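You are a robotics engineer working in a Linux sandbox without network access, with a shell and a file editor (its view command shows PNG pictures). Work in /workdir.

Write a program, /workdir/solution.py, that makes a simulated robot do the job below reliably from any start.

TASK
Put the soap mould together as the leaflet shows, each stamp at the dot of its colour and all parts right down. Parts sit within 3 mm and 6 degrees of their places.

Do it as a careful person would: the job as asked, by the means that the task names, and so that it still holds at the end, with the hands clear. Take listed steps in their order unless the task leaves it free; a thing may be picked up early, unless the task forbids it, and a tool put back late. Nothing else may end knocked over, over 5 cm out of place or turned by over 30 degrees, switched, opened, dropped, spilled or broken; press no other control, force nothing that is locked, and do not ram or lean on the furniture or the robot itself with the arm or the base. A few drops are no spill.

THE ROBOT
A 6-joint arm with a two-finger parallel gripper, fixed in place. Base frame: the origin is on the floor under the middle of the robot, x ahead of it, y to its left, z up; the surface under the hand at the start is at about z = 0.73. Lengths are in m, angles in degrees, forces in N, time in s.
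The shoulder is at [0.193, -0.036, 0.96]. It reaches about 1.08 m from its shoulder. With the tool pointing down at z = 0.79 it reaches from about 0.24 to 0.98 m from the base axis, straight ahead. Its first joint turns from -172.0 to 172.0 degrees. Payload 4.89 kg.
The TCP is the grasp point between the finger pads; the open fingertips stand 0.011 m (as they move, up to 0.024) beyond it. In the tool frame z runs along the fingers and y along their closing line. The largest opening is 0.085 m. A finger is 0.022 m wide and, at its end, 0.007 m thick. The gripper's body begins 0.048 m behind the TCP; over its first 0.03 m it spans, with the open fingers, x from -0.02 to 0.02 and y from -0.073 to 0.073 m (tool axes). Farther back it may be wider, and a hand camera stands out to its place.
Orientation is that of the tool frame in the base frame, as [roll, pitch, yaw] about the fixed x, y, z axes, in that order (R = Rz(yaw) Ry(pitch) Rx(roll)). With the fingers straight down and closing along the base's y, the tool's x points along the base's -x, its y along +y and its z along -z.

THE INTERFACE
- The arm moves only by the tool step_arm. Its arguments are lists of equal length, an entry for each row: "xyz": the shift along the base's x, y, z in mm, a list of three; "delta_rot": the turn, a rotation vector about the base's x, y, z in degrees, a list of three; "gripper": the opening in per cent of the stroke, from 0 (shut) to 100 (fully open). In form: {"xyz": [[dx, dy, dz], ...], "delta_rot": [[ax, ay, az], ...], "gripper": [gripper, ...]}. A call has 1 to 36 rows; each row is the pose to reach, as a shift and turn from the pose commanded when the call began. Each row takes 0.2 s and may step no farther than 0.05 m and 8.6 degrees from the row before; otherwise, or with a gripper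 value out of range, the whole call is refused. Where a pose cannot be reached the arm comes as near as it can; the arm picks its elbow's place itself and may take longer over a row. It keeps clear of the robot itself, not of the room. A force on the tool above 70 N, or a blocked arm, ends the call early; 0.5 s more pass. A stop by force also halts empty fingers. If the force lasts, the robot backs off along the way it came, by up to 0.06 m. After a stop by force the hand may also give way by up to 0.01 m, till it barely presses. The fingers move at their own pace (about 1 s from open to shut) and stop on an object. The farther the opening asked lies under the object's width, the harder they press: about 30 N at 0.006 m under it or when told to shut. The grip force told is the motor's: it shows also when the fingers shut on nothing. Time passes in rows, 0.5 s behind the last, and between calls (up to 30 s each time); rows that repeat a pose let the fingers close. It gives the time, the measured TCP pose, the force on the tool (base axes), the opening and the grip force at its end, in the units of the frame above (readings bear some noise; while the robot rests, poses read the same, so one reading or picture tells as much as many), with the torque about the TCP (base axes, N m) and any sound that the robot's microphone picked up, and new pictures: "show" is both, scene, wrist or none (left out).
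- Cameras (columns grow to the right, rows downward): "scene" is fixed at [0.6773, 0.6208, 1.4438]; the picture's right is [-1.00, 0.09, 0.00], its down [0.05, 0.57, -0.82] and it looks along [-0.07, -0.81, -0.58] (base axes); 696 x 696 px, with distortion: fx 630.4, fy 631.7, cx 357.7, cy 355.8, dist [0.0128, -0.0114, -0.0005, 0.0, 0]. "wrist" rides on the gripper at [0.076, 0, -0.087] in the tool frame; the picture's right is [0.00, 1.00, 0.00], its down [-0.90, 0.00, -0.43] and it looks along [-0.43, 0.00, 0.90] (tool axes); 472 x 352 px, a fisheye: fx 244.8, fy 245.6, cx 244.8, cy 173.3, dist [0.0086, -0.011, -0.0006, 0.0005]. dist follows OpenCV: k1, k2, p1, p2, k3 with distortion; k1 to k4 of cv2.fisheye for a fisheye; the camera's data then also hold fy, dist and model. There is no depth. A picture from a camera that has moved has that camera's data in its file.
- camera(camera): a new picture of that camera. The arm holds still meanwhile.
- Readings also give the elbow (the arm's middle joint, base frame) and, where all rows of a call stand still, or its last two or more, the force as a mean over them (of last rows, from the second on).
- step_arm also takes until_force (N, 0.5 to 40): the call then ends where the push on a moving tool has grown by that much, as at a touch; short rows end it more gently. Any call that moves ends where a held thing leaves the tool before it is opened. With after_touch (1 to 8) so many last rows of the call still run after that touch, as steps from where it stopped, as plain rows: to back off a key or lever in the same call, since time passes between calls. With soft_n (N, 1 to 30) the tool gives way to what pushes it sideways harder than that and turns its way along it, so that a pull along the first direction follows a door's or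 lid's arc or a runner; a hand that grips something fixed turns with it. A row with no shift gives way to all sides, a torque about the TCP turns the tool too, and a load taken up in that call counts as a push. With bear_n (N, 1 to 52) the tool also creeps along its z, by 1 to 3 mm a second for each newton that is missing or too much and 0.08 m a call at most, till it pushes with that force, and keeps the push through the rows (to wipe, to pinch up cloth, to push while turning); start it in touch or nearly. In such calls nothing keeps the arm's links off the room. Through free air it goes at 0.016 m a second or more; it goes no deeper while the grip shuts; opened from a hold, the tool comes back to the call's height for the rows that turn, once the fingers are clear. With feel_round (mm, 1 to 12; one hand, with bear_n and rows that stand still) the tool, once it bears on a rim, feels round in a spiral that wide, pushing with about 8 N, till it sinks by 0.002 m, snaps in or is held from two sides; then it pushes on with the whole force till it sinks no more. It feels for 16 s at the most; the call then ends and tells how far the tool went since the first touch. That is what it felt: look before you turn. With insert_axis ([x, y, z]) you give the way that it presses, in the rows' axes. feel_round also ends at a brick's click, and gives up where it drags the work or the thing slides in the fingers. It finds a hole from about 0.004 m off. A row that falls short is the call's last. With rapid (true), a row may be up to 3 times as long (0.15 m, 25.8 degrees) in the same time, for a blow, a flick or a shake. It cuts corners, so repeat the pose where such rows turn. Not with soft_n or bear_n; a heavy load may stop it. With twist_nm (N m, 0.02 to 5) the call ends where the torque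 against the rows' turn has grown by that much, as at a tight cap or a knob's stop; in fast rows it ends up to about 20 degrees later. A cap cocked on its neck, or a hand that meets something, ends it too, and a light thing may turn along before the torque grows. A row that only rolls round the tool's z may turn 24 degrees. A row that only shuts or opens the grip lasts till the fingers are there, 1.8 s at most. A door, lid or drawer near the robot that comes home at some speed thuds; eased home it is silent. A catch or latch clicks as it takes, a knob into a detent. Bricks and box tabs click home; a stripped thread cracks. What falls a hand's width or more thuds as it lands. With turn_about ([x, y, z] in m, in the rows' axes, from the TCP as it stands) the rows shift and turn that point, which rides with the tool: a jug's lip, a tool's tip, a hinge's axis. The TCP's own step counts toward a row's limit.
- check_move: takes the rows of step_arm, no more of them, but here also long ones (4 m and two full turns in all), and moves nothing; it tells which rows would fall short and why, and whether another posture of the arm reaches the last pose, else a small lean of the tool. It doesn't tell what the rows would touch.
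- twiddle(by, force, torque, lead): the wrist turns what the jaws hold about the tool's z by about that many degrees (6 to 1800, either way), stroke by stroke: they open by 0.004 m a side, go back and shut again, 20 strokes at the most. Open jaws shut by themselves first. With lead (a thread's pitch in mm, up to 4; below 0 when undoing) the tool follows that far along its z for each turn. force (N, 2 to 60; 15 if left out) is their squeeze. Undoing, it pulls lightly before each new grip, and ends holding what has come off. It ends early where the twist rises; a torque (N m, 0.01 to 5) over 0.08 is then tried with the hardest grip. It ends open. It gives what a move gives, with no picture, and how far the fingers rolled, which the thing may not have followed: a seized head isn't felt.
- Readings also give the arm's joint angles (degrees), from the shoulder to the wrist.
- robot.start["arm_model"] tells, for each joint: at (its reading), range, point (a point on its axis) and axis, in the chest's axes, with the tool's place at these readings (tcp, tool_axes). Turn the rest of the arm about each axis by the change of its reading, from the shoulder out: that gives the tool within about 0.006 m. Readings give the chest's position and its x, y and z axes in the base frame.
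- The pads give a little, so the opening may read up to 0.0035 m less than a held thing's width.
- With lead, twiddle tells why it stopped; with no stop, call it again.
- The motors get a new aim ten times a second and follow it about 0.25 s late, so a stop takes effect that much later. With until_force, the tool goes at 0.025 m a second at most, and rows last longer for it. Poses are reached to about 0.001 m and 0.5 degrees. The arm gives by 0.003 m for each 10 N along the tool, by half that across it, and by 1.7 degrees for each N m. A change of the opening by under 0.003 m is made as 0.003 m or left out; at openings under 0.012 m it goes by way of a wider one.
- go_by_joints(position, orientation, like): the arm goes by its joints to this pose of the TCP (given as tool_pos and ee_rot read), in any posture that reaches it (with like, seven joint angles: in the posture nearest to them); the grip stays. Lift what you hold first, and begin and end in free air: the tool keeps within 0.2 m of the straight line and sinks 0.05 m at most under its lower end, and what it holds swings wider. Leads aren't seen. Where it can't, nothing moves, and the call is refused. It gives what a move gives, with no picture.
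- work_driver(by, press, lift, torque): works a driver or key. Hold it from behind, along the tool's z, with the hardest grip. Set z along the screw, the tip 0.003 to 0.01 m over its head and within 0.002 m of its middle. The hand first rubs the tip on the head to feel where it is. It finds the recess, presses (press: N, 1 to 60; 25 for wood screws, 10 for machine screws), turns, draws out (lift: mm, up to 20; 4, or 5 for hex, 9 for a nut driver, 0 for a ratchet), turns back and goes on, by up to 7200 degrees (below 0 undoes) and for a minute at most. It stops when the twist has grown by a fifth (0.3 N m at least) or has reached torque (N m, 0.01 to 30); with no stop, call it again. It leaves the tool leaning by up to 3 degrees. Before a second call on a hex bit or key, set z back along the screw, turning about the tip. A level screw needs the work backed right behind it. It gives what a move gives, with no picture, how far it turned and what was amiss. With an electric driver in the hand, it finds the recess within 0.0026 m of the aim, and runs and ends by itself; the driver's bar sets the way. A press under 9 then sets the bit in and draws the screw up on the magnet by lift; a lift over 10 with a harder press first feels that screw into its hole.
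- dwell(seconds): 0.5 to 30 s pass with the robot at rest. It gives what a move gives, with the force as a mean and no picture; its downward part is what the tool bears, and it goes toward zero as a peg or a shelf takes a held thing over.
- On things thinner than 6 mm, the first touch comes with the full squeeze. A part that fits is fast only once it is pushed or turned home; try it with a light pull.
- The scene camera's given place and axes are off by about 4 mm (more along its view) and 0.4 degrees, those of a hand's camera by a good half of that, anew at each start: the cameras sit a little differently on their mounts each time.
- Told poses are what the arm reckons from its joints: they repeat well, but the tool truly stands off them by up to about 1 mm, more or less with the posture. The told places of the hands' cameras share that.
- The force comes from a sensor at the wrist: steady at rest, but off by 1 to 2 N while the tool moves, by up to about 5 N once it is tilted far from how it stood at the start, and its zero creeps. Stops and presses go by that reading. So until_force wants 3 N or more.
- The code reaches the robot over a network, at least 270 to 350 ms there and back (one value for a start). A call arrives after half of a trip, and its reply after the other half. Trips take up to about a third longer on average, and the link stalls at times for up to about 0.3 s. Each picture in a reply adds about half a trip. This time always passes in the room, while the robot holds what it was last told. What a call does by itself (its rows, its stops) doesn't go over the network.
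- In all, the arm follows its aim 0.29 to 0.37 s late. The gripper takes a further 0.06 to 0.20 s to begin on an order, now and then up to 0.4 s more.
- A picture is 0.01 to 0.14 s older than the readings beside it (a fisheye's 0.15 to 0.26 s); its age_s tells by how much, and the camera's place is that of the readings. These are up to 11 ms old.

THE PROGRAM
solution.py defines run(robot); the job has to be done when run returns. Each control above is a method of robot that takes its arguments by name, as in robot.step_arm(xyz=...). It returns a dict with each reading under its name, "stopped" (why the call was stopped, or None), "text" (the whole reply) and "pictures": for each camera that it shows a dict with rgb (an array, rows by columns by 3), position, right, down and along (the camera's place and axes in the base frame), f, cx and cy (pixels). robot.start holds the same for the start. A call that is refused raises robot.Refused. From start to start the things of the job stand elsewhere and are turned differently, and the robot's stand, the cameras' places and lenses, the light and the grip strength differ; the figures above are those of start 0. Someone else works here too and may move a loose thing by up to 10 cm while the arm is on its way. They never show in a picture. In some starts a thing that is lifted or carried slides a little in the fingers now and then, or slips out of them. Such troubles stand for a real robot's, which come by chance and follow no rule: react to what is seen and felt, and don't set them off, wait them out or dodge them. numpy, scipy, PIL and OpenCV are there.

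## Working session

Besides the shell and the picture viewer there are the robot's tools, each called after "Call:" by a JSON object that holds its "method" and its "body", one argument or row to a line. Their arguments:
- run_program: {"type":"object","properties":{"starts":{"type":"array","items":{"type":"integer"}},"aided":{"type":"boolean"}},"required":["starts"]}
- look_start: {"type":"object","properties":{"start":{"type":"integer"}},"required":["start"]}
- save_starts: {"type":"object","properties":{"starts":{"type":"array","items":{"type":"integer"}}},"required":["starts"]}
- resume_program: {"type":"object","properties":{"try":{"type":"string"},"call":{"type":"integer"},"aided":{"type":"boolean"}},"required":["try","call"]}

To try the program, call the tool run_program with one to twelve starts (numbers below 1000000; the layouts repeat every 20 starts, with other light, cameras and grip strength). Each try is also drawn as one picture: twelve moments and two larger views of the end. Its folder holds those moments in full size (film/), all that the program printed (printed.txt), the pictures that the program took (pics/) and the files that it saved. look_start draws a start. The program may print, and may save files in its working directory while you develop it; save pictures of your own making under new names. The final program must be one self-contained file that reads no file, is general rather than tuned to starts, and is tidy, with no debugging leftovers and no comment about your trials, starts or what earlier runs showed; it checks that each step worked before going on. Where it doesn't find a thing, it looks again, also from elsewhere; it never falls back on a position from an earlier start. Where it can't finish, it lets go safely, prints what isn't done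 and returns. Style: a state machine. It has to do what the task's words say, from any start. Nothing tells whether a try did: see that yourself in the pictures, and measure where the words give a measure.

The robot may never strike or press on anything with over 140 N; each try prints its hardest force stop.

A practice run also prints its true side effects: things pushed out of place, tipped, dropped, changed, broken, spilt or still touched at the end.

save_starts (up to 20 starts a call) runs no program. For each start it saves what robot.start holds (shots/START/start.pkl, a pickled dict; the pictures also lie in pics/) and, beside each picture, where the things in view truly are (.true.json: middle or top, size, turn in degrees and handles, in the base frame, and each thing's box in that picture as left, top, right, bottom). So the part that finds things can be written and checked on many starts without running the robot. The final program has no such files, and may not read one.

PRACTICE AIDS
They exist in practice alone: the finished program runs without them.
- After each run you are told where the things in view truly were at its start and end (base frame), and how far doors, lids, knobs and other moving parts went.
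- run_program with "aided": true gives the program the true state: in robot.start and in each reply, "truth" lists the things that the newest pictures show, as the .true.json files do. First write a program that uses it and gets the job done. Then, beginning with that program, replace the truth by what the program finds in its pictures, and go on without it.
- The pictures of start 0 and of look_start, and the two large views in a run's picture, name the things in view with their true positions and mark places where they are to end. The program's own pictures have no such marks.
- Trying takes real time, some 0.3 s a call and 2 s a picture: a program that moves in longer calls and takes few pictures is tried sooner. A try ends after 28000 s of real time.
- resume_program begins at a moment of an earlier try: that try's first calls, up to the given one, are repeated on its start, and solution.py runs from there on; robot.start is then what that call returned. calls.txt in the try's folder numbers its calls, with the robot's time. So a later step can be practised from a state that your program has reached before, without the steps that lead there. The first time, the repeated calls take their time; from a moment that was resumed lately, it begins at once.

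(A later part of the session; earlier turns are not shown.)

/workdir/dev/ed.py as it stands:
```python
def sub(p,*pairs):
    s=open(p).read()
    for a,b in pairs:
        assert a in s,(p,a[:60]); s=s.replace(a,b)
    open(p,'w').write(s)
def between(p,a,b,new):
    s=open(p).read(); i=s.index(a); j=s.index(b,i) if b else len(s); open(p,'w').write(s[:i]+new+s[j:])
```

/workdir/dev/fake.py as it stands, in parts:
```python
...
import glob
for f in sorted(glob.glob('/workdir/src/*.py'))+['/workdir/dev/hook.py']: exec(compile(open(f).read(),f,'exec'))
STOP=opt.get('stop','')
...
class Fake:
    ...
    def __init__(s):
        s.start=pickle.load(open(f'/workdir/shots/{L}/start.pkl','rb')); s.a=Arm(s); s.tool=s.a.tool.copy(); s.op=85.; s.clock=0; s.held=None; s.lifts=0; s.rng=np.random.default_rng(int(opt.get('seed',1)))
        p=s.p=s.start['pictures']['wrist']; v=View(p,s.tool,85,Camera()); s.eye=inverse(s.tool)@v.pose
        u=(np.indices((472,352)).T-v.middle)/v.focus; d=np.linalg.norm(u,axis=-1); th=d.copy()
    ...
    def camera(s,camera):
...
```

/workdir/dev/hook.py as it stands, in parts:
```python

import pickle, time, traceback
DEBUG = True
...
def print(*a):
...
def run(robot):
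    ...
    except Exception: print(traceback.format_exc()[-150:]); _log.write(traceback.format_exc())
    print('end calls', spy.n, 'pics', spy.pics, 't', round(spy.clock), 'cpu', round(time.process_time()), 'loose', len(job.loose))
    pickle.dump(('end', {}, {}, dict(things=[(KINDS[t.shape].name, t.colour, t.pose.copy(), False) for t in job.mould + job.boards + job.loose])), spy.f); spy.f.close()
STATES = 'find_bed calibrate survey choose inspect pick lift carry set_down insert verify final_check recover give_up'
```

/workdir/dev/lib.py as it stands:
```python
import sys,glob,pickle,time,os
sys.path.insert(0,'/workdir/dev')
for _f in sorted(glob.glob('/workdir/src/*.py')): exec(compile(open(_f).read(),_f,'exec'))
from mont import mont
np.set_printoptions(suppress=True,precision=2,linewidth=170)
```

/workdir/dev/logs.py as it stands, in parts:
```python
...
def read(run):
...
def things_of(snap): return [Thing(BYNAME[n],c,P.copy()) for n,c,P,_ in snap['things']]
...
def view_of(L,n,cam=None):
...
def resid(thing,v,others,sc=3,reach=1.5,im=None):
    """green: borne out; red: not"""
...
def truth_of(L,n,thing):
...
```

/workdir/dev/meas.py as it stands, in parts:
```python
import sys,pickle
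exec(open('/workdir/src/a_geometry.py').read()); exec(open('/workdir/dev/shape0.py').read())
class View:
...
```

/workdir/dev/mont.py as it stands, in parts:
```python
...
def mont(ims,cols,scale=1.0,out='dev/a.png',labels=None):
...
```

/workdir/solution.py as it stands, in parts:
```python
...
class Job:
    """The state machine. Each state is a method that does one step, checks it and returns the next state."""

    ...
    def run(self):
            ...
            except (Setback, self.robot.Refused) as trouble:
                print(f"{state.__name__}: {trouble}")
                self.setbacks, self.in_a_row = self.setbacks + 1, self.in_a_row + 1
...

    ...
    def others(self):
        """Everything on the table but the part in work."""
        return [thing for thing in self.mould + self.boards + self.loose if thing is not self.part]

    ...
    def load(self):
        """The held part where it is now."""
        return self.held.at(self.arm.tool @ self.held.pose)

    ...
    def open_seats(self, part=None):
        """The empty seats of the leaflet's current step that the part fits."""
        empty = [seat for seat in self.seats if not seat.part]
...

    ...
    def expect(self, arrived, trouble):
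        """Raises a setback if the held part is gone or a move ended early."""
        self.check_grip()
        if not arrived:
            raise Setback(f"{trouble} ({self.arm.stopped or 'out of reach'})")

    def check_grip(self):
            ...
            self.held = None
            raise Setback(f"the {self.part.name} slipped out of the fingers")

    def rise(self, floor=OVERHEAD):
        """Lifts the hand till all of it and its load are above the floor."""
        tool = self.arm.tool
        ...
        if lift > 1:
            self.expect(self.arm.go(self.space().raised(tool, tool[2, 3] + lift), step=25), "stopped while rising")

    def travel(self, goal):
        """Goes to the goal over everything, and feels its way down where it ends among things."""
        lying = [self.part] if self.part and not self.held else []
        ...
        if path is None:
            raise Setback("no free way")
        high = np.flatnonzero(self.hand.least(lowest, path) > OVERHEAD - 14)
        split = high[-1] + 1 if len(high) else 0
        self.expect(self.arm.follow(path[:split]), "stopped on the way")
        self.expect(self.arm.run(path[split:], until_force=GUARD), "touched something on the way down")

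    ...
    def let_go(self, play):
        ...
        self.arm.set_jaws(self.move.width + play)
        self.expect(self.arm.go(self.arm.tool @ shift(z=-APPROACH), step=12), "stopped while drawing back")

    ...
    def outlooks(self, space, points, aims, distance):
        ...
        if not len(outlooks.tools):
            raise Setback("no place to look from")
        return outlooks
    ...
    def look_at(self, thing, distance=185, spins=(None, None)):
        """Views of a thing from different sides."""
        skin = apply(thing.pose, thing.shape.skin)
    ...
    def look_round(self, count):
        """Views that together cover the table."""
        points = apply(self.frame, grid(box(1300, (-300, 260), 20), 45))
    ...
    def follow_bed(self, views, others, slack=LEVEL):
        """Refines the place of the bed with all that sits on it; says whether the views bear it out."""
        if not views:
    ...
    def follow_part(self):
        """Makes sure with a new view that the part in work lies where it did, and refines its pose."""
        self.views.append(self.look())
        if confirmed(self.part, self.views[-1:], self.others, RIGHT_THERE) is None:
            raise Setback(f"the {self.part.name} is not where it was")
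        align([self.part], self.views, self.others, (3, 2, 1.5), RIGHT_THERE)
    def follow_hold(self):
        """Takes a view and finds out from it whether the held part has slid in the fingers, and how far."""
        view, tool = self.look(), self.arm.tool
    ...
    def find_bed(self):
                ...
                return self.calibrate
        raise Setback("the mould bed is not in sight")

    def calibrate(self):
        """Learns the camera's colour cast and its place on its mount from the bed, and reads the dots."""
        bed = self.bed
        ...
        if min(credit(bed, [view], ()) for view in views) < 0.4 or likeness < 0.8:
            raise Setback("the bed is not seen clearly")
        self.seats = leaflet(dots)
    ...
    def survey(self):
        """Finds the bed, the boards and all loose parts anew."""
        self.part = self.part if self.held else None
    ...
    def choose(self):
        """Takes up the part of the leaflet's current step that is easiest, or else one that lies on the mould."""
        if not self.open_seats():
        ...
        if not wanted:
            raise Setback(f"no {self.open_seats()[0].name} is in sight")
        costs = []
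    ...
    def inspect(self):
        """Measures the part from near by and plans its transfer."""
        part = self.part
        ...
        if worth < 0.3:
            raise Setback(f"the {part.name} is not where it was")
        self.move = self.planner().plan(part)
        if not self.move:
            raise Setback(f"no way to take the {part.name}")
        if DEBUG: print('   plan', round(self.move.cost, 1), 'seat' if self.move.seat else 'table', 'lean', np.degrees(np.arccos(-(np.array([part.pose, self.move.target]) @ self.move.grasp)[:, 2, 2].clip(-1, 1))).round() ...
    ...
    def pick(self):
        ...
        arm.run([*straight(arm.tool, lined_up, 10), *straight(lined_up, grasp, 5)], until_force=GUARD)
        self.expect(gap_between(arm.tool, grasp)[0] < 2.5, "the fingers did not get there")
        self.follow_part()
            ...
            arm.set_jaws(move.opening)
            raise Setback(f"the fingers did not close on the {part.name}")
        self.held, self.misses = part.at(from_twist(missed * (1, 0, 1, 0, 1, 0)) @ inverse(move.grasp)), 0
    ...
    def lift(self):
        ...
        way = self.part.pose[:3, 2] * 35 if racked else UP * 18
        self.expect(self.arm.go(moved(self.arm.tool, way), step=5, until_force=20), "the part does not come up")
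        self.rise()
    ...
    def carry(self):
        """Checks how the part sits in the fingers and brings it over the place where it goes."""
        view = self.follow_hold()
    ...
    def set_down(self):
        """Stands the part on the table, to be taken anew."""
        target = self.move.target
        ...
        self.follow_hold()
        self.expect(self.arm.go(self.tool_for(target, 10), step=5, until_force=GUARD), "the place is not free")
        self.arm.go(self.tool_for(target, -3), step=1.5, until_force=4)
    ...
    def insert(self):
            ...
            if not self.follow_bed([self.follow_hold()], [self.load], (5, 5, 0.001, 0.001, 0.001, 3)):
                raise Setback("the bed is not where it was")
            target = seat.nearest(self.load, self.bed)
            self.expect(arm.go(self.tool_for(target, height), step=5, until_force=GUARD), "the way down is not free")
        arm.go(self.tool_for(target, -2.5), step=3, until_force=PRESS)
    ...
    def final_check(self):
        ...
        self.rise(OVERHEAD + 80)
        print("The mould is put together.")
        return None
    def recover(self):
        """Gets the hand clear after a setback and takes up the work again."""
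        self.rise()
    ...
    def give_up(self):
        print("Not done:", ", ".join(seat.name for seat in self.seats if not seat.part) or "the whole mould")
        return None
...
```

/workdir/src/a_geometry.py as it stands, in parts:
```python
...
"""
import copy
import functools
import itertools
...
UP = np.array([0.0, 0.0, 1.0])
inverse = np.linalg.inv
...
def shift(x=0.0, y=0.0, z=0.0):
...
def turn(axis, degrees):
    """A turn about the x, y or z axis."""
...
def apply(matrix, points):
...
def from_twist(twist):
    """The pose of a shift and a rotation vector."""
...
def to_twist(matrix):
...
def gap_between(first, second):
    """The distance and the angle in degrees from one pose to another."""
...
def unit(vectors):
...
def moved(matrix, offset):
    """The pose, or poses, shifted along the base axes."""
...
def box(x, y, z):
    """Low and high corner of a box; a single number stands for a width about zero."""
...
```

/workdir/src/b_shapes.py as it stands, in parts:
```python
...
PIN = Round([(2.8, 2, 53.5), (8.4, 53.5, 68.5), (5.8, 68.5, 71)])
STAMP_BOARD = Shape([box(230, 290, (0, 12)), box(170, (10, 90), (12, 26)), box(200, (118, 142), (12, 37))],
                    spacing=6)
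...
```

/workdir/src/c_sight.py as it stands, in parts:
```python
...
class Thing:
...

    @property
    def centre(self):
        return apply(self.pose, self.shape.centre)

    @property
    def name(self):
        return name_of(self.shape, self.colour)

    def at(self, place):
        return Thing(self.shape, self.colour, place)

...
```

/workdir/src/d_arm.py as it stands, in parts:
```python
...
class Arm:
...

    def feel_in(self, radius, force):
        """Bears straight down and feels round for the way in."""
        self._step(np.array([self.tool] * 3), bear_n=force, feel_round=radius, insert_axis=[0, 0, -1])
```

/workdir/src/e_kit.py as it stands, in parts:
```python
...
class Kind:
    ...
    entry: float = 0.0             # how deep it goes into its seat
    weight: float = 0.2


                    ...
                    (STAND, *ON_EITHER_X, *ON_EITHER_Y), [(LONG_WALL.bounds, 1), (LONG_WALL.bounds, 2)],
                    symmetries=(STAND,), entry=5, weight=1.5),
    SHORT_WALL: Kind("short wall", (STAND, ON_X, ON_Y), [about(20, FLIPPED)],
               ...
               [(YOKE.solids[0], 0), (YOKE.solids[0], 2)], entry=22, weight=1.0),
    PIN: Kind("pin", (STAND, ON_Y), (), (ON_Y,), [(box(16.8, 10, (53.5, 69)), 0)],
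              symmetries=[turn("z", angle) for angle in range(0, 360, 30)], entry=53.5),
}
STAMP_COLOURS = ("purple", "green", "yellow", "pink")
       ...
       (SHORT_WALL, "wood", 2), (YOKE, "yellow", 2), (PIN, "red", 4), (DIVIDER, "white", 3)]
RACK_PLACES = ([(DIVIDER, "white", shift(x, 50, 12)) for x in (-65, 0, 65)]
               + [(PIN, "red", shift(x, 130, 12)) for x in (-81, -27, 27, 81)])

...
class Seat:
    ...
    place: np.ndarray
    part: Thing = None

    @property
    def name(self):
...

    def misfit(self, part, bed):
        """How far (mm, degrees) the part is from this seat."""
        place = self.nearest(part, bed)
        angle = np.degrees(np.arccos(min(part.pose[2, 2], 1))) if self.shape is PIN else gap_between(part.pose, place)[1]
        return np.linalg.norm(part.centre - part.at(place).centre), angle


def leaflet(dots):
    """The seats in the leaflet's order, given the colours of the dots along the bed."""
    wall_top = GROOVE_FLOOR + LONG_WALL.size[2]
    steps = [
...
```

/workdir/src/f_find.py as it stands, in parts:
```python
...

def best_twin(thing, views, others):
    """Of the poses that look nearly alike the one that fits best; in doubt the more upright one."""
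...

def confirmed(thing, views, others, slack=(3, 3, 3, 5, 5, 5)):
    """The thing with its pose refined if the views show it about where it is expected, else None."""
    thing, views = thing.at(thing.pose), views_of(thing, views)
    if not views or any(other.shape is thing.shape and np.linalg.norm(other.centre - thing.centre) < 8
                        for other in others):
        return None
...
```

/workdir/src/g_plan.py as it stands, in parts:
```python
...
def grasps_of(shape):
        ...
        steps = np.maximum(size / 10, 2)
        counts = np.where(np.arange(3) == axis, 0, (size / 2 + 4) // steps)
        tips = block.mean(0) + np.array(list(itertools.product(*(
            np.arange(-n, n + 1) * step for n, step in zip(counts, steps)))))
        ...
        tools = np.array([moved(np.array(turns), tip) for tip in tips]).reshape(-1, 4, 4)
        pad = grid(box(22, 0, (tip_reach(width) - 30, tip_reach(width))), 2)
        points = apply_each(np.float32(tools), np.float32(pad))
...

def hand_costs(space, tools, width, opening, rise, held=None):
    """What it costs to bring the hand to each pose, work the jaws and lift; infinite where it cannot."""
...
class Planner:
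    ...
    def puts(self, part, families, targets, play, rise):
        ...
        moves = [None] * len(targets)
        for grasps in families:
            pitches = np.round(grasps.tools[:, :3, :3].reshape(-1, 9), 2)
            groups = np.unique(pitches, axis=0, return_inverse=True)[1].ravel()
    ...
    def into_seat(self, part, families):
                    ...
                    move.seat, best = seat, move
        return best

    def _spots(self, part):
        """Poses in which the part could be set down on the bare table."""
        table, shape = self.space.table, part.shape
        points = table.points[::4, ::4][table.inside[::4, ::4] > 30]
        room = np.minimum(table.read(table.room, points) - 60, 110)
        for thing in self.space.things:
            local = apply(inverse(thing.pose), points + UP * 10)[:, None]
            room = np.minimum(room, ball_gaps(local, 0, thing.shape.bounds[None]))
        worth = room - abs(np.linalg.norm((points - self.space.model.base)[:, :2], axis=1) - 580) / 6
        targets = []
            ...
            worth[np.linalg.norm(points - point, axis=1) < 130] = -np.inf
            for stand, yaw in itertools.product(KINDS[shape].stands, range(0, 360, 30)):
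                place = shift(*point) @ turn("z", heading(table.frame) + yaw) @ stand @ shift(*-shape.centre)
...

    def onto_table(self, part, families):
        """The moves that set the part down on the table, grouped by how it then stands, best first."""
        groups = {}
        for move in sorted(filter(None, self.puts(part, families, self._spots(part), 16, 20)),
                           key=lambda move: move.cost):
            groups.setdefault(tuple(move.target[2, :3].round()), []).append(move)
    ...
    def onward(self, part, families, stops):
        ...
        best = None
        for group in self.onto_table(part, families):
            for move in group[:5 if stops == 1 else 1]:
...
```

```bash
cd /workdir; cp -r src /workdir/dev/src_ctx4; cat > /tmp/e.py <<'E'
exec(open('dev/ed.py').read())
between('src/f_find.py','def best_twin','def confirmed','''def shaft_poses(pin, views, others, count=3):
    """The pin turned about its head to each of the directions in which the views show something like its shaft."""
    head = apply(pin.pose, PIN_HEAD)
    rises = np.linspace(-1, 1, 6000)
    around = np.arange(len(rises)) * np.pi * (3 - np.sqrt(5))
    ways = np.c_[np.sqrt(1 - rises ** 2)[:, None] * np.c_[np.cos(around), np.sin(around)], rises]
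    ways = ways[(rises < 0.5) & (head[2] + PIN_HEAD[2] * rises > TABLE_Z - 2)]
    points = head + ways[:, None] * np.arange(15, 58, 3.5)[:, None]
    total, number = 0, 0
    for view in views:
        side = unit(np.cross(ways[:, None], points - view.pose[:3, 3]))
        picture = cv2.GaussianBlur(np.float32(view.rgb), (0, 0), 0.6)
        left, *inside, right = (blend(picture, view.pixels(apply(inverse(view.pose), points + side * offset)))
                                for offset in (-4.6, -1.5, 0, 1.5, 4.6))
        ridge = np.minimum(*(np.linalg.norm(np.array(inside) - flank, axis=-1) for flank in (left, right))).mean(0)
        seen = view.shows(points.reshape(-1, 3), others).reshape(ridge.shape)
        total, number = total + np.sum(seen * ridge / (ridge + 12), 1), number + seen.sum(1)
    scores, poses = total / np.maximum(number, 0.6 * len(views) * points.shape[1]), []
    for _ in range(count):
        way = ways[scores.argmax()]
        scores[ways @ way > 0.97] = 0
        poses.append(pose(head, Rotation.align_vectors(-way, UP)[0].as_matrix()) @ shift(*-PIN_HEAD))
    return poses


def best_twin(thing, views, others):
    """Of the poses that look nearly alike the one that fits best; in doubt the more upright one."""
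    poses = [thing.pose @ twin for twin in (STAND, *KINDS[thing.shape].twins)]
    twins = [thing.at(place) for place in poses + (shaft_poses(thing, views, others) if thing.shape is PIN else [])]
    for twin in twins:
        align([twin], views, others, NEAR)
    return max(twins, key=lambda twin: credit(twin, views, others) + 0.05 * twin.pose[2, 2]
               + 0.06 * np.clip(support_gap(twin, others) + 1.5, -4, 0))


def levelled(thing, views, others):
    """The thing's pose as it would rest on a level face, if the views bear that out about as well as its own."""
    axis = np.argmax(abs(thing.pose[2, :3]))
    upward = thing.pose[:3, axis] * np.sign(thing.pose[2, axis])
    if upward[2] < np.cos(np.radians(9)) or (thing.shape is PIN and axis != 2):
        return thing.pose
    frame = shift(*apply(thing.pose, thing.shape.skin.mean(0)))
    level = thing.at(frame @ from_twist(np.r_[0, 0, 0, np.cross(upward, UP)]) @ inverse(frame) @ thing.pose)
    align([level], views, others, (3, 2, 1.5), (2, 2, 2, 0.1, 0.1, 2), frame)
    return level.pose if credit(level, views, others) > 0.88 * credit(thing, views, others) else thing.pose


''')
sub('src/b_shapes.py',("STAMP_BOARD = ","PIN_HEAD = np.array([0, 0, 61.0])\nSTAMP_BOARD = "))
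E
python3 /tmp/e.py; cat > /tmp/q.py <<'E'
exec(open('dev/logs.py').read())
import time
ims=[]
for r,sets in (('012_start1',[(518,520),(542,544)]),('012_start4',[(544,546),(616,618),(741,743),(987,989)])):
    L=read(r)
    for ns in sets:
        V=[view_of(L,n) for n in ns]; T=things_of(L[ns[0]][3]); p=[t for t,q in zip(T,L[ns[0]][3]['things']) if q[3]][0]; O=[t for t in T if t is not p]
        t=truth_of(L,ns[-1],p); c=np.array(t['centre'])*1000
        p0=p.at(p.pose); align([p],V,O,(8,6,*NEAR),(3,3,3,4,4,4)); t0=time.process_time()
        print(r,ns,'fit',(p.centre-c).round(1),p.pose[:3,2].round(2),round(credit(p,V,O),2))
        for P in shaft_poses(p,V,O):
            q=p.at(P); a=q.pose[:3,2].round(2); align([q],V,O,NEAR); print('    ',a,(q.centre-c).round(1),q.pose[:3,2].round(2),round(credit(q,V,O),2),round(support_gap(q,O),1))
        b=best_twin(p,V,O); print('  best',(b.centre-c).round(1),round(time.process_time()-t0,2))
        for v in V:
            im=resid(b,v,O,3); cc=v.pixels(apply(inverse(v.pose),b.centre))*3; x,y=np.clip(cc-170,0,(472*3-340,352*3-340)).astype(int); ims.append(np.ascontiguousarray(im[y:y+340,x:x+340]))
mont(ims,4)
E
python3 /tmp/q.py | cut -c1-420
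```

```text
012_start1 (518, 520) fit [2.3 2.9 1.9] [-0.6   0.8   0.03] 0.47
     [-0.49  0.87  0.07] [0.4 1.7 0.5] [-0.51  0.85  0.09] 0.56 -3.2
     [ 0.7   0.53 -0.48] [-28.6  11.   20.3] [ 0.69  0.52 -0.5 ] 0.31 0.1
     [ 0.82  0.54 -0.21] [-31.5  11.3  10.4] [ 0.84  0.48 -0.26] 0.33 -3.1
  best [1.1 2.5 0. ] 0.54
012_start1 (542, 544) fit [-1.  -1.   1.6] [-0.74 -0.67  0.05] 0.57
     [-0.73 -0.68  0.11] [-2.3  0.5  1.3] [-0.7  -0.72  0.07] 0.5 -3.4
     [-0.65 -0.75 -0.13] [-2.7  1.2  5.4] [-0.68 -0.73 -0.06] 0.49 -2.5
     [-0.46 -0.83 -0.32] [-5.1  2.5  9.2] [-0.57 -0.79 -0.23] 0.39 -3.1
  best [-1.  -1.   1.5] 0.54
012_start4 (544, 546) fit [ 1.7  0.2 -1.4] [0.73 0.66 0.16] 0.57
     [0.78 0.63 0.08] [-0.1  0.9  0.8] [0.78 0.62 0.09] 0.6 -3.4
     [ 0.8   0.56 -0.18] [-1.1  1.1  4.6] [ 0.8   0.6  -0.04] 0.45 -2.5
     [ 0.76  0.49 -0.42] [ 0.1  4.9 12.6] [ 0.79  0.47 -0.4 ] 0.28 -5.0
  best [-0.1  0.9  0.8] 0.63
012_start4 (616, 618) fit [-3.3 40.6 17.6] [-0.34 -0.72 -0.61] 0.15
     [-0.43  0.88  0.21] [-1.3  0.7 -0.2] [-0.48  0.87  0.11] 0.64 -3.7
     [-0.52  0.85 -0.03] [0.2 1.2 0.6] [-0.53  0.84  0.06] 0.54 -3.8
     [-0.51  0.81 -0.28] [0.7 1.9 7.4] [-0.55  0.82 -0.17] 0.53 -3.6
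  best [-1.3  0.7 -0.2] 0.66
012_start4 (741, 743) fit [-1.3  1.3 -1.7] [-0.49  0.86  0.15] 0.62
     [-0.49  0.86  0.15] [-1.4  1.4 -1.7] [-0.49  0.85  0.16] 0.64 -5.0
     [-0.51  0.85 -0.1 ] [-0.6  0.4  1.8] [-0.52  0.86  0.01] 0.55 -3.5
     [-0.49  0.8  -0.36] [-0.8  2.5  8.4] [-0.52  0.83 -0.2 ] 0.46 -3.2
  best [-1.4  1.4 -1.7] 0.66
012_start4 (987, 989) fit [-2.2  3.8 -5.3] [-0.47  0.79  0.39] 0.49
     [-0.52  0.84  0.18] [-1.4  0.6 -0.6] [-0.48  0.87  0.12] 0.61 -5.7
     [-0.51  0.85 -0.1 ] [-1.2  0.4 -0.1] [-0.48  0.87  0.09] 0.61 -5.6
     [-0.49  0.77 -0.4 ] [-1.1  1.2  5.1] [-0.5   0.86 -0.11] 0.56 -5.6
  best [-2.2  1.7 -2.5] 0.74
```

View /workdir/dev/a.png

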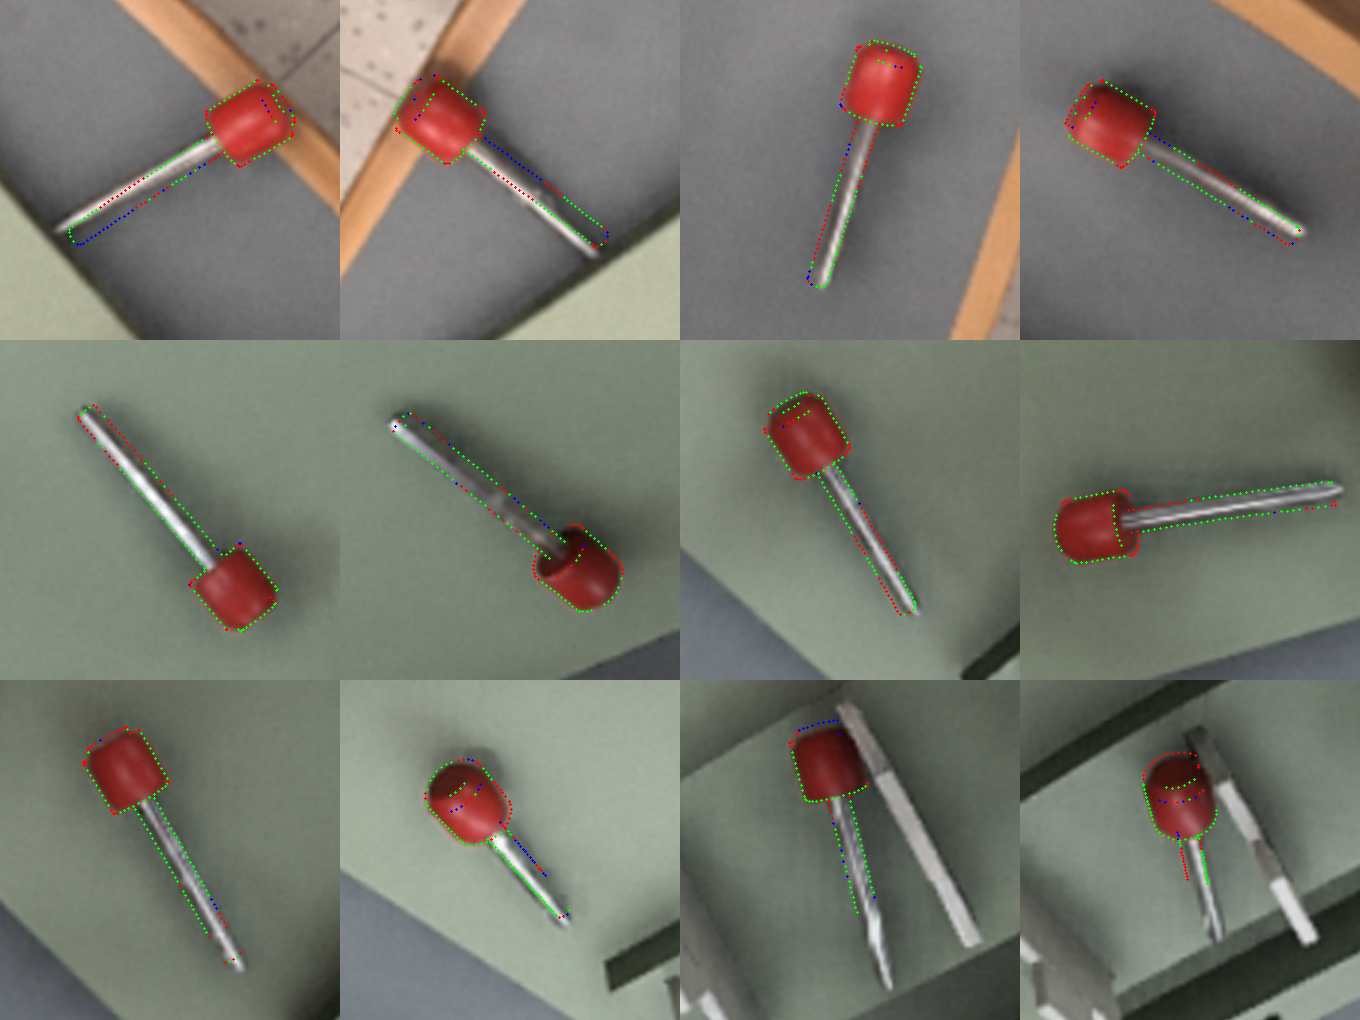

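```bash
cd /workdir; cat > /tmp/e.py <<'E'
exec(open('dev/ed.py').read())
# ---- finding
between('src/f_find.py','def shaft_poses','    rises =','''def pin_pose(head, way):
    """The pose of a pin whose shaft points that way from its head."""
    across = unit(np.cross(way, UP) + (1e-6, 0, 0))
    return pose(head, np.c_[across, np.cross(across, way), -way]) @ shift(*-PIN_HEAD)


def shaft_poses(pin, views, others, count=3):
    """The pin as it is, and turned about its head to where the views show something like its shaft."""
    head = apply(pin.pose, PIN_HEAD)
''')
between('src/f_find.py','    scores, poses = total','def confirmed','''    scores = total / np.maximum(number, 0.6 * len(views) * points.shape[1])
    poses = [pin_pose(head, -pin.pose[:3, 2])]
    for _ in range(count):
        way = ways[scores.argmax()]
        scores[ways @ way > 0.97] = 0
        poses.append(pin_pose(head, way))
    return poses


def best_twin(thing, views, others):
    """Of the poses that look nearly alike the one that fits best; in doubt the more upright one."""
    poses = [thing.pose @ twin for twin in (STAND, *KINDS[thing.shape].twins)]
    twins = [thing.at(place) for place in (shaft_poses(thing, views, others) if thing.shape is PIN else poses)]
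    for twin in twins:
        align([twin], views, others, NEAR)
    return max(twins, key=lambda twin: credit(twin, views, others) + 0.05 * twin.pose[2, 2]
               + 0.06 * np.clip(support_gap(twin, others) + 1.5, -4, 0))


def levelled(thing, views, others):
    """The thing's pose as it would rest on a level face, if the views bear that out about as well as its own."""
    rests = PIN_RESTS if thing.shape is PIN else np.vstack([np.eye(3), -np.eye(3)])
    upward = max(rests @ thing.pose[:3, :3].T, key=lambda way: way[2])
    if upward[2] < np.cos(np.radians(9)):
        return thing.pose
    frame = shift(*thing.heart)
    level = thing.at(frame @ from_twist(np.r_[0, 0, 0, np.cross(upward, UP)]) @ inverse(frame) @ thing.pose)
    align([level], views, others, (3, 2, 1.5), (2, 2, 2, 0.1, 0.1, 2), frame)
    return level.pose if credit(level, views, others) > 0.88 * credit(thing, views, others) else thing.pose


''')
sub('src/b_shapes.py',("PIN_HEAD = np.array([0, 0, 61.0])\n","PIN_HEAD = np.array([0, 0, 61.0])\nPIN_RESTS = np.array([UP, (0, 0.9945, 0.1045)])     # which way is up when it stands and when it lies\n"))
sub('src/c_sight.py',('''    @property
    def name(self):
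        return name_of(self.shape, self.colour)

    def at(''','''    @property
    def heart(self):
        """The middle of its coloured surface."""
        return apply(self.pose, self.shape.skin.mean(0))

    @property
    def name(self):
        return name_of(self.shape, self.colour)

    def at('''))
# ---- kit
sub('src/e_kit.py',("    weight: float = 0.2\n","    berth: tuple = (0, 0, 0)       # how far it keeps aside, off its neighbours, till it is nearly there\n    weight: float = 0.2\n"),
 ("symmetries=(STAND,), entry=5, weight=1.5)","symmetries=(STAND,), entry=5, berth=(0, -2, 0), weight=1.5)"),
 ('''(ON_Y,), [(box(16.8, 10, (53.5, 69)), 0)],
''','''(ON_Y,),
              [(box(16.8, 10, (53.5, 69)), 0), (box(5.6, 7, (25, 53)), 0), (box(6, 6, (0, 71)), 2)],
'''),
 ("    part: Thing = None\n","    part: Thing = None\n    doubts: int = 0\n"))
between('src/e_kit.py','    def misfit','def leaflet','''    def misfit(self, part, bed):
        """How far the part is from this seat: aside (mm), too high at its worst corner (mm), turned (degrees)."""
        place = self.nearest(part, bed)
        offsets = apply(part.pose, corners(self.shape.bounds)) - apply(place, corners(self.shape.bounds))
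        tilt = np.degrees(np.arccos(min(part.pose[2, 2], 1)))
        return np.array([np.linalg.norm(offsets.mean(0)[:2]), offsets[:, 2].max(),
                         tilt if self.shape is PIN else gap_between(part.pose, place)[1]])


''')
# ---- plan
sub('src/g_plan.py',('''        counts = np.where(np.arange(3) == axis, 0, (size / 2 + 4) // steps)
''','''        thin = (size < 5) & (np.arange(3) != axis)
        counts = np.where(thin | (np.arange(3) == axis), 0, (size / 2 + 4) // steps)
'''),
('''        pad = grid(''','''        for across in np.flatnonzero(thin):     # a finger's corner reaches just short of the far face
            reach = size[across] / 2 - 0.8 - 11 * abs(tools[:, across, 0])
            tools[:, across, 3] += np.sign(tools[:, across, 2].round(3)) * reach
        pad = grid('''),
("def hand_costs(space, tools, width, opening, rise, held=None):","def hand_costs(space, tools, width, opening, rise):"),
('''    def _spots(self, part):
        """Poses in which the part could be set down on the bare table."""
        table, shape = self.space.table, part.shape
''','''    def _spots(self, shape, stands):
        """Poses in which a part could be set down on the bare table."""
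        table = self.space.table
'''),
("itertools.product(KINDS[shape].stands, range","itertools.product(stands, range"),
('''    def onto_table(self, part, families):''','''    def onto_table(self, part, families, stands):'''),
("self.puts(part, families, self._spots(part), 16, 20)),\n                           key=lambda move: move.cost):","self.puts(part, families, self._spots(part.shape, stands), 16, 20)),\n                           key=lambda move: move.cost):"),
("self.onto_table(part, families):","self.onto_table(part, families, KINDS[part.shape].stands):"),
("        for grasps in families:\n            pitches","        for grasps in families if len(targets) else ():\n            pitches"),
('''                break
        return best

''','''                break
        return best

    def anywhere(self, load, families):
        """A move that just puts a held part on the table: so that it stands, or else as it hangs."""
        for stands in (KINDS[load.shape].stands, [pose(rotation=load.pose[:3, :3])]):
            if groups := self.onto_table(load, families, stands):
                return groups[0][0]
        return None

'''))
between('src/d_arm.py','\n    def feel_in',None,'\n\n')
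E
python3 /tmp/e.py; cat > src/h_job.py <<'E'
# ---------------------------------------------------------------- the job

GUARD = 5.0                 # N: a push that ends a careful move
SEATED = (2.2, 1.7, 4.0)    # mm aside, mm too high, degrees: what counts as sitting in its seat
UNSEATED = (3.0, 3.0, 6.0)  # and what, seen from farther off, calls for a closer look
HOPS = ((0, 0), (2.5, 0), (-2.5, 0), (0, 2.5), (0, -2.5), (5, 0), (-5, 0))      # where a missed seat is felt for
MOST_SETBACKS, MOST_IN_A_ROW = 45, 14
BED_COLOURS = ("bed", "wood", *STAMP_COLOURS)
RIGHT_THERE = (1, 1, 1, 1.5, 1.5, 1.5)
IN_ITS_SEAT = (1, 1, 1, 0.3, 0.3, 1)
IN_A_RACK = (1, 1, 0.1, 0.3, 0.3, 1)
ABOUT_THERE = (3, 3, 3, 5, 5, 5)


class Setback(Exception):
    """A step did not work out. It may name the state to go on with."""

    def __init__(self, trouble, then=None):
        super().__init__(trouble)
        self.then = then


class Job:
    """The state machine. Each state is a method that does one step, checks it and returns the next state."""

    def __init__(self, robot):
        self.robot, self.arm, self.camera = robot, Arm(robot), Camera()
        self.sample = View(robot.start["pictures"]["wrist"], self.arm.tool, 85, self.camera)
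        self.eye = inverse(self.arm.tool) @ self.sample.pose
        self.random = np.random.default_rng(0)
        self.bed = self.table = self.frame = None
        self.boards, self.loose, self.seats = [], [], []
        self.part = self.move = None        # the part in work and its planned transfer
        self.views = []                     # the latest views of it
        self.held = self.trace = None       # the part in the hand, in the tool frame, and its edges as last seen
        self.setbacks = self.in_a_row = 0   # in all, and since a part last went home
        self.misses = 0                     # setbacks with the present grip

    def run(self):
        state = self.find_bed
        while state:
            try:
                state = state()
            except (Setback, self.robot.Refused) as trouble:
                print(f"{state.__name__}: {trouble}")
                self.setbacks, self.in_a_row, self.misses = self.setbacks + 1, self.in_a_row + 1, self.misses + 1
                hopeful = self.setbacks < MOST_SETBACKS and self.in_a_row < MOST_IN_A_ROW
                state = (getattr(trouble, "then", None) or self.recover) if hopeful else self.give_up

    # ------------------------------------------------ what is known

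    @property
    def mould(self):
        return [self.bed] + [seat.part for seat in self.seats if seat.part] if self.bed else []

    @property
    def others(self):
        """Everything on the table but the part in work."""
        return [thing for thing in self.mould + self.boards + self.loose if thing is not self.part]

    @property
    def hand(self):
        return Hand(self.arm.opening, self.held)

    @property
    def load(self):
        """The held part where it is now."""
        return self.held.at(self.arm.tool @ self.held.pose)

    @property
    def target(self):
        """Where the held part is to go."""
        return self.move.seat.nearest(self.load, self.bed) if self.move.seat else self.move.target

    def space(self, *more):
        return Space(self.arm.model, self.table, self.others + list(more))

    def open_seats(self, part=None):
        """The empty seats of the leaflet's current step that the part fits."""
        empty = [seat for seat in self.seats if not seat.part]
        return [seat for seat in empty if seat.step == empty[0].step
                and (part is None or part.is_a(seat.shape, seat.colour))]

    def planner(self):
        return Planner(self.space(), self.bed, self.open_seats(self.part), 0.7 * self.in_a_row, self.random)

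    def tool_for(self, height, aside=(0, 0, 0)):
        """The tool pose that holds the part so high over its target, and so far aside along the base axes."""
        return moved(self.target, UP * height + aside) @ inverse(self.held.pose)

    def still_to_go(self):
        """How high the held part's worst corner is over its target."""
        points = corners(self.part.shape.bounds)
        return np.max((apply(self.load.pose, points) - apply(self.target, points))[:, 2])

    def on_mould(self, thing):
        return np.all(abs(apply(inverse(self.bed.pose), thing.centre)[:2]) < BED.size[:2] / 2)

    def count_in(self):
        """Counts the part in work as done if it sits in one of the open seats."""
        part, limits = self.part, np.add(SEATED, 0.15 * min(self.in_a_row, 5))
        for seat in self.open_seats(part):
            if DEBUG and seat.misfit(part, self.bed)[0] < 15: print('   sits', seat.misfit(part, self.bed))
            if np.all(seat.misfit(part, self.bed) < limits):
                part.pose = seat.nearest(part, self.bed)
                self.loose.remove(part)
                seat.part, self.part, self.in_a_row = part, None, 0
                return True
        return False

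    # ------------------------------------------------ moving

    def expect(self, arrived, trouble):
        """Raises a setback if the held part is gone or a move ended early."""
        self.check_grip()
        if not arrived:
            raise Setback(f"{trouble} ({self.arm.stopped or 'out of reach'})")

    def check_grip(self):
        if self.held and self.arm.opening < self.move.width - 2.2:
            self.held = None
            self.arm.set_jaws(self.move.width + 6)
            raise Setback(f"the {self.part.name} slipped out of the fingers")

    def rise(self, floor=OVERHEAD):
        """Lifts the hand till all of it and its load are above the floor."""
        tool = self.arm.tool
        lift = floor - self.hand.least(lowest, tool[None])[0]
        if lift > 1:
            self.expect(self.arm.go(self.space().raised(tool, tool[2, 3] + lift), step=25), "stopped while rising")

    def travel(self, goal):
        """Goes to the goal over everything, and feels its way down where it ends among things."""
        lying = [self.part] if self.part and not self.held else []
        path = self.space(*lying).route(self.arm.tool, goal, self.hand)
        if path is None:
            raise Setback("no free way")
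        high = np.flatnonzero(self.hand.least(lowest, path) > OVERHEAD - 14)
        split = high[-1] + 1 if len(high) else 0
        self.expect(self.arm.follow(path[:split]), "stopped on the way")
        self.expect(self.arm.run(path[split:], until_force=GUARD + 1), "touched something on the way down")

    def descend(self):
        """Lowers the held part slowly, straight down, till it touches."""
        self.arm.go(moved(self.arm.tool, -UP * max(self.still_to_go() + 4, 2)), step=1, until_force=GUARD)
        self.check_grip()

    def wiggle(self, radius):
        """Presses the held part down lightly and moves it round in a spiral, till it drops off what it stands on."""
        tool, frame, steps = self.arm.tool, shift(*self.load.centre), np.arange(1, 37)
        reach = np.interp(steps, (0, 4, 28, 33, 36), (0, 0.4, 1, 1, 0)) * radius
        yaw = min(1.5, 70 * radius / self.part.shape.size[:2].max()) * np.sin(steps * np.pi / 3)
        press = np.minimum(steps, 2.2 if self.part.shape is PIN else 3)
        self.arm.run([frame @ shift(r * np.sin(a), r * np.cos(a), -z) @ turn("z", angle) @ inverse(frame) @ tool
                      for r, a, z, angle in zip(reach, steps * np.pi / 4, press, yaw)])
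        self.check_grip()

    def open_hand(self):
        if self.arm.jaws < 85 and not self.held:
            self.rise()
            self.arm.set_jaws(85)

    def let_go(self, play):
        self.part.pose, self.held = self.load.pose, None
        self.arm.set_jaws(self.move.width + play)
        self.expect(self.arm.go(self.arm.tool @ shift(z=-APPROACH), step=12), "stopped while drawing back")

    # ------------------------------------------------ looking

    def look(self):
        picture = self.robot.camera(camera="wrist")["pictures"]["wrist"]
        view = View(picture, self.arm.tool, self.arm.opening, self.camera)
        self.arm.tool = view.told @ inverse(self.eye)
        return view

    def outlooks(self, space, points, aims, distance):
        self.open_hand()
        outlooks = Outlooks(space, self.hand, self.sample, self.eye, points, aims, distance, self.random)
        if not len(outlooks.tools):
            raise Setback("no place to look from")
        return outlooks

    def look_from(self, tool):
        self.travel(tool)
        view = self.look()
        if self.held:
            view.leave_out(self.load)
        return view

    def look_at(self, thing, distance=185, spins=(None, None)):
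        """Views of a thing from different sides."""
        skin = apply(thing.pose, thing.shape.skin)
        points = self.random.choice(skin[skin[:, 2] >= np.median(skin[:, 2])], 24)
        hiding = [other for other in self.others if other is not thing]
        outlooks = self.outlooks(Space(self.arm.model, self.table, hiding), points, [points.mean(0)], distance)
        return [self.look_from(outlooks.pick(self.arm.tool, spin)) for spin in spins]

    def look_round(self, count):
        """Views that together cover the table."""
        points = apply(self.frame, grid(box(1300, (-300, 260), 20), 45))
        if self.table:
            points = points[self.table.read(self.table.inside, points) > 0]
        outlooks = self.outlooks(self.space(), points, apply(self.frame, grid(box(1200, (-250, 150), 0), 100)), 330)
        tools = [outlooks.pick(self.arm.tool, 0) for _ in range(count)]
        tools.sort(key=lambda tool: apply(inverse(self.frame), tool[:3, 3])[0])
        if gap_between(tools[0], self.arm.tool)[0] > gap_between(tools[-1], self.arm.tool)[0]:
            tools.reverse()
        return [self.look_from(tool) for tool in tools]

    def follow_bed(self, views, others, slack=LEVEL):
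        """Refines the place of the bed with all that sits on it; says whether the views bear it out."""
        if not views:
            return False
        group = [thing.at(thing.pose) for thing in self.mould]
        align(group, views, others, (8, *NEAR), slack)
        shares, counts = np.array([edge_share(thing, views, [*others, *(t for t in group if t is not thing)])
                                   for thing in group]).T
        if DEBUG: print('   bed', round(shares @ counts / max(counts.sum(), 1), 2), (to_twist(inverse(self.bed.pose) @ group[0].pose) * [1, 1, 1, 57, 57, 57])[[0, 1, 5]].round(1))
        if shares @ counts < max(0.42 * counts.sum(), 40):
            return False
        for thing, refined in zip(self.mould, group):
            thing.pose = refined.pose
        return True

    def locate_bed(self, views):
        """Follows the bed, or looks for it anew if it has been moved, with all that sits on it."""
        if self.follow_bed(views_of(self.bed, views), []):
            return
        place = flat_places(BED, BED_COLOURS, views, Plan(self.bed.pose, 720, 600, 4))[0][1]
        place = min((place @ half for half in HALF_TURNS), key=lambda p: gap_between(p, self.bed.pose)[1])
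        motion = place @ inverse(self.bed.pose)
        for thing in self.mould:
            thing.pose = motion @ thing.pose
        if not self.follow_bed(views_of(self.bed, views), []):
            for thing in self.mould:
                thing.pose = inverse(motion) @ thing.pose
            raise Setback("the bed is not seen clearly")

    def measure_part(self, reaches, slack):
        """Fits the part in work to the latest views of it; says how well they bear it out."""
        part, others = self.part, self.others
        align([part], self.views, others, reaches, slack)
        part.pose = levelled(part, self.views, others)
        return credit(part, self.views, others)

    def follow_part(self):
        """Makes sure with a new view that the part in work lies where it did, and refines its pose."""
        self.views.append(self.look())
        if confirmed(self.part, self.views[-1:], self.others, RIGHT_THERE) is None:
            raise Setback(f"the {self.part.name} is not where it was")
        self.measure_part((3, 2, 1.5), RIGHT_THERE)

    def follow_hold(self):
        """Takes a view and finds out from it whether the held part has slid in the fingers, and how far."""
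        view = self.look()
        pads = self.arm.tool @ shift(z=tip_reach(self.move.width) - 6)
        best, worth = None, -1.0
        for drop, pitch in itertools.product((0, 6), (0, -10, 10)):
            start = moved(pads, -UP * drop) @ turn("y", pitch) @ inverse(pads) @ self.load.pose
            seen = Thing(self.trace, self.held.colour, start)
            align([seen], [view], (), (8, *NEAR, 1.5), (3, 0.3, 3, 0.3, 3, 0.3), pads)
            share = edge_share(seen, [view], ())[0] + (0.12 if best is None else 0)
            if share > worth:
                best, worth = seen, share
            if worth > 0.7:
                break
        if DEBUG: print('   held' if drop == pitch == 0 else '   HELD', round(worth, 2), (to_twist(inverse(pads) @ best.pose @ inverse(self.load.pose) @ pads) * [1, 1, 1, 57, 57, 57])[[0, 2, 4]].round(1))
        self.held.pose = inverse(self.arm.tool) @ best.pose
        return view

    def follow_both(self):
        """Takes a view of the held part over the bed, and refines the place of either."""
        if not self.follow_bed([self.follow_hold()], [self.load], (5, 5, 0.001, 0.001, 0.001, 3)):
            raise Setback("the bed is not where it was", then=self.refind_bed)

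    def check_seats(self, views):
        """Counts those parts as loose again that the views show not to sit in their seats."""
        for seat in self.seats:
            if not seat.part or seat.doubts >= 2:
                continue
            others, near = [thing for thing in self.mould if thing is not seat.part], views_of(seat.part, views)
            seen = confirmed(seat.part, near, others, IN_ITS_SEAT)
            shares = [view.colour_share(seat.part, others) for view in near]
            missing = sum(n for _, n in shares) > 40 and sum(n * (share - 0.3) for share, n in shares) < 0
            if DEBUG and (not seen or np.any(seat.misfit(seen, self.bed) > (1.5, 1.5, 2))): print('   seat', seat.name, seen and seat.misfit(seen, self.bed), round(sum(s * n for s, n in shares) / max(1, sum(n for s, n in shares)), 2))
            if missing or seen and np.any(seat.misfit(seen, self.bed) > UNSEATED):
                print(f"the {seat.name} may not sit right")
                self.loose.append(seat.part)
                seat.part, seat.doubts = None, seat.doubts + 1

    def gather(self, search, shape, colour, count, earlier):
        """Adds the things of one sort to the loose ones: those that lie as expected, then those found anew."""
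        racked = [(Thing(shape, colour, board.pose @ place), IN_A_RACK) for owner, place in RACK_PLACES
                  for board in self.boards if board.shape is STAMP_BOARD and owner is shape]
        earlier = [thing for thing in earlier if thing.is_a(shape, colour)]
        expected = racked + [(thing, ABOUT_THERE) for thing in earlier]
        while sum(thing.is_a(shape, colour) for thing in self.mould + self.loose) < count:
            if expected:
                thing, slack = expected.pop(0)
                found = confirmed(thing, search.views, self.others, slack)
            elif not (found := search.find(shape, colour, self.others)):
                if not earlier:
                    return
                thing = earlier.pop()       # not seen from afar: worth a look from near by
                found = None if is_known(thing, self.others) else thing
            self.loose += [found] if found else []

    # ------------------------------------------------ states

    def find_bed(self):
        self.bed = None
        for bearing in np.roll((-45, 0, -85, 45, 90), -self.in_a_row):
            around = turn("z", bearing)
            view = self.look_from(around @ shift(520, 0, 1080) @ turn("y", -22) @ DOWN)
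            plan = Plan(around @ shift(700, 0, TABLE_Z), 900, 1200, 6)
            score, place = flat_places(BED, BED_COLOURS, [view], plan)[0]
            if DEBUG: print('   bed', round(score, 2))
            if score > 0.55:
                self.bed = Thing(BED, "bed", place)
                return self.calibrate
        raise Setback("the mould bed is not in sight")

    def calibrate(self):
        """Learns the camera's colour cast and its place on its mount from the bed, and reads the dots."""
        bed = self.bed
        self.frame = max((bed.pose @ half for half in HALF_TURNS), key=lambda p: p[:2, 1] @ p[:2, 3])
        views = self.look_at(bed, 230, spins=(-100, 0, 100))
        beside = apply(self.frame, np.vstack([grid(box(280, y, 0), 6) for y in ((-170, -85), (85, 120))]))
        self.camera.balance(np.median(np.vstack([view.colours(beside) for view in views]), 0))
        self.camera.mount = np.eye(4)
        bed.pose = flat_places(BED, BED_COLOURS, views, Plan(self.frame, 600, 420, 3))[0][1]
        align([bed], views, (), (12, 8, 6, 5, 4, 3, 3, 2, 2, 1.5, 1.5), LEVEL, calibrate=True)
        bed.pose = max((bed.pose @ half for half in HALF_TURNS), key=lambda p: read_dots(bed.at(p), views))
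        align([bed], views, (), (2, 1.5, 1.5), LEVEL, calibrate=True)
        likeness, dots = read_dots(bed, views)
        if DEBUG: print('   cal', np.array([credit(bed, [view], ()) for view in views]), round(likeness, 2), to_twist(self.camera.mount)[:3], self.camera.grey)
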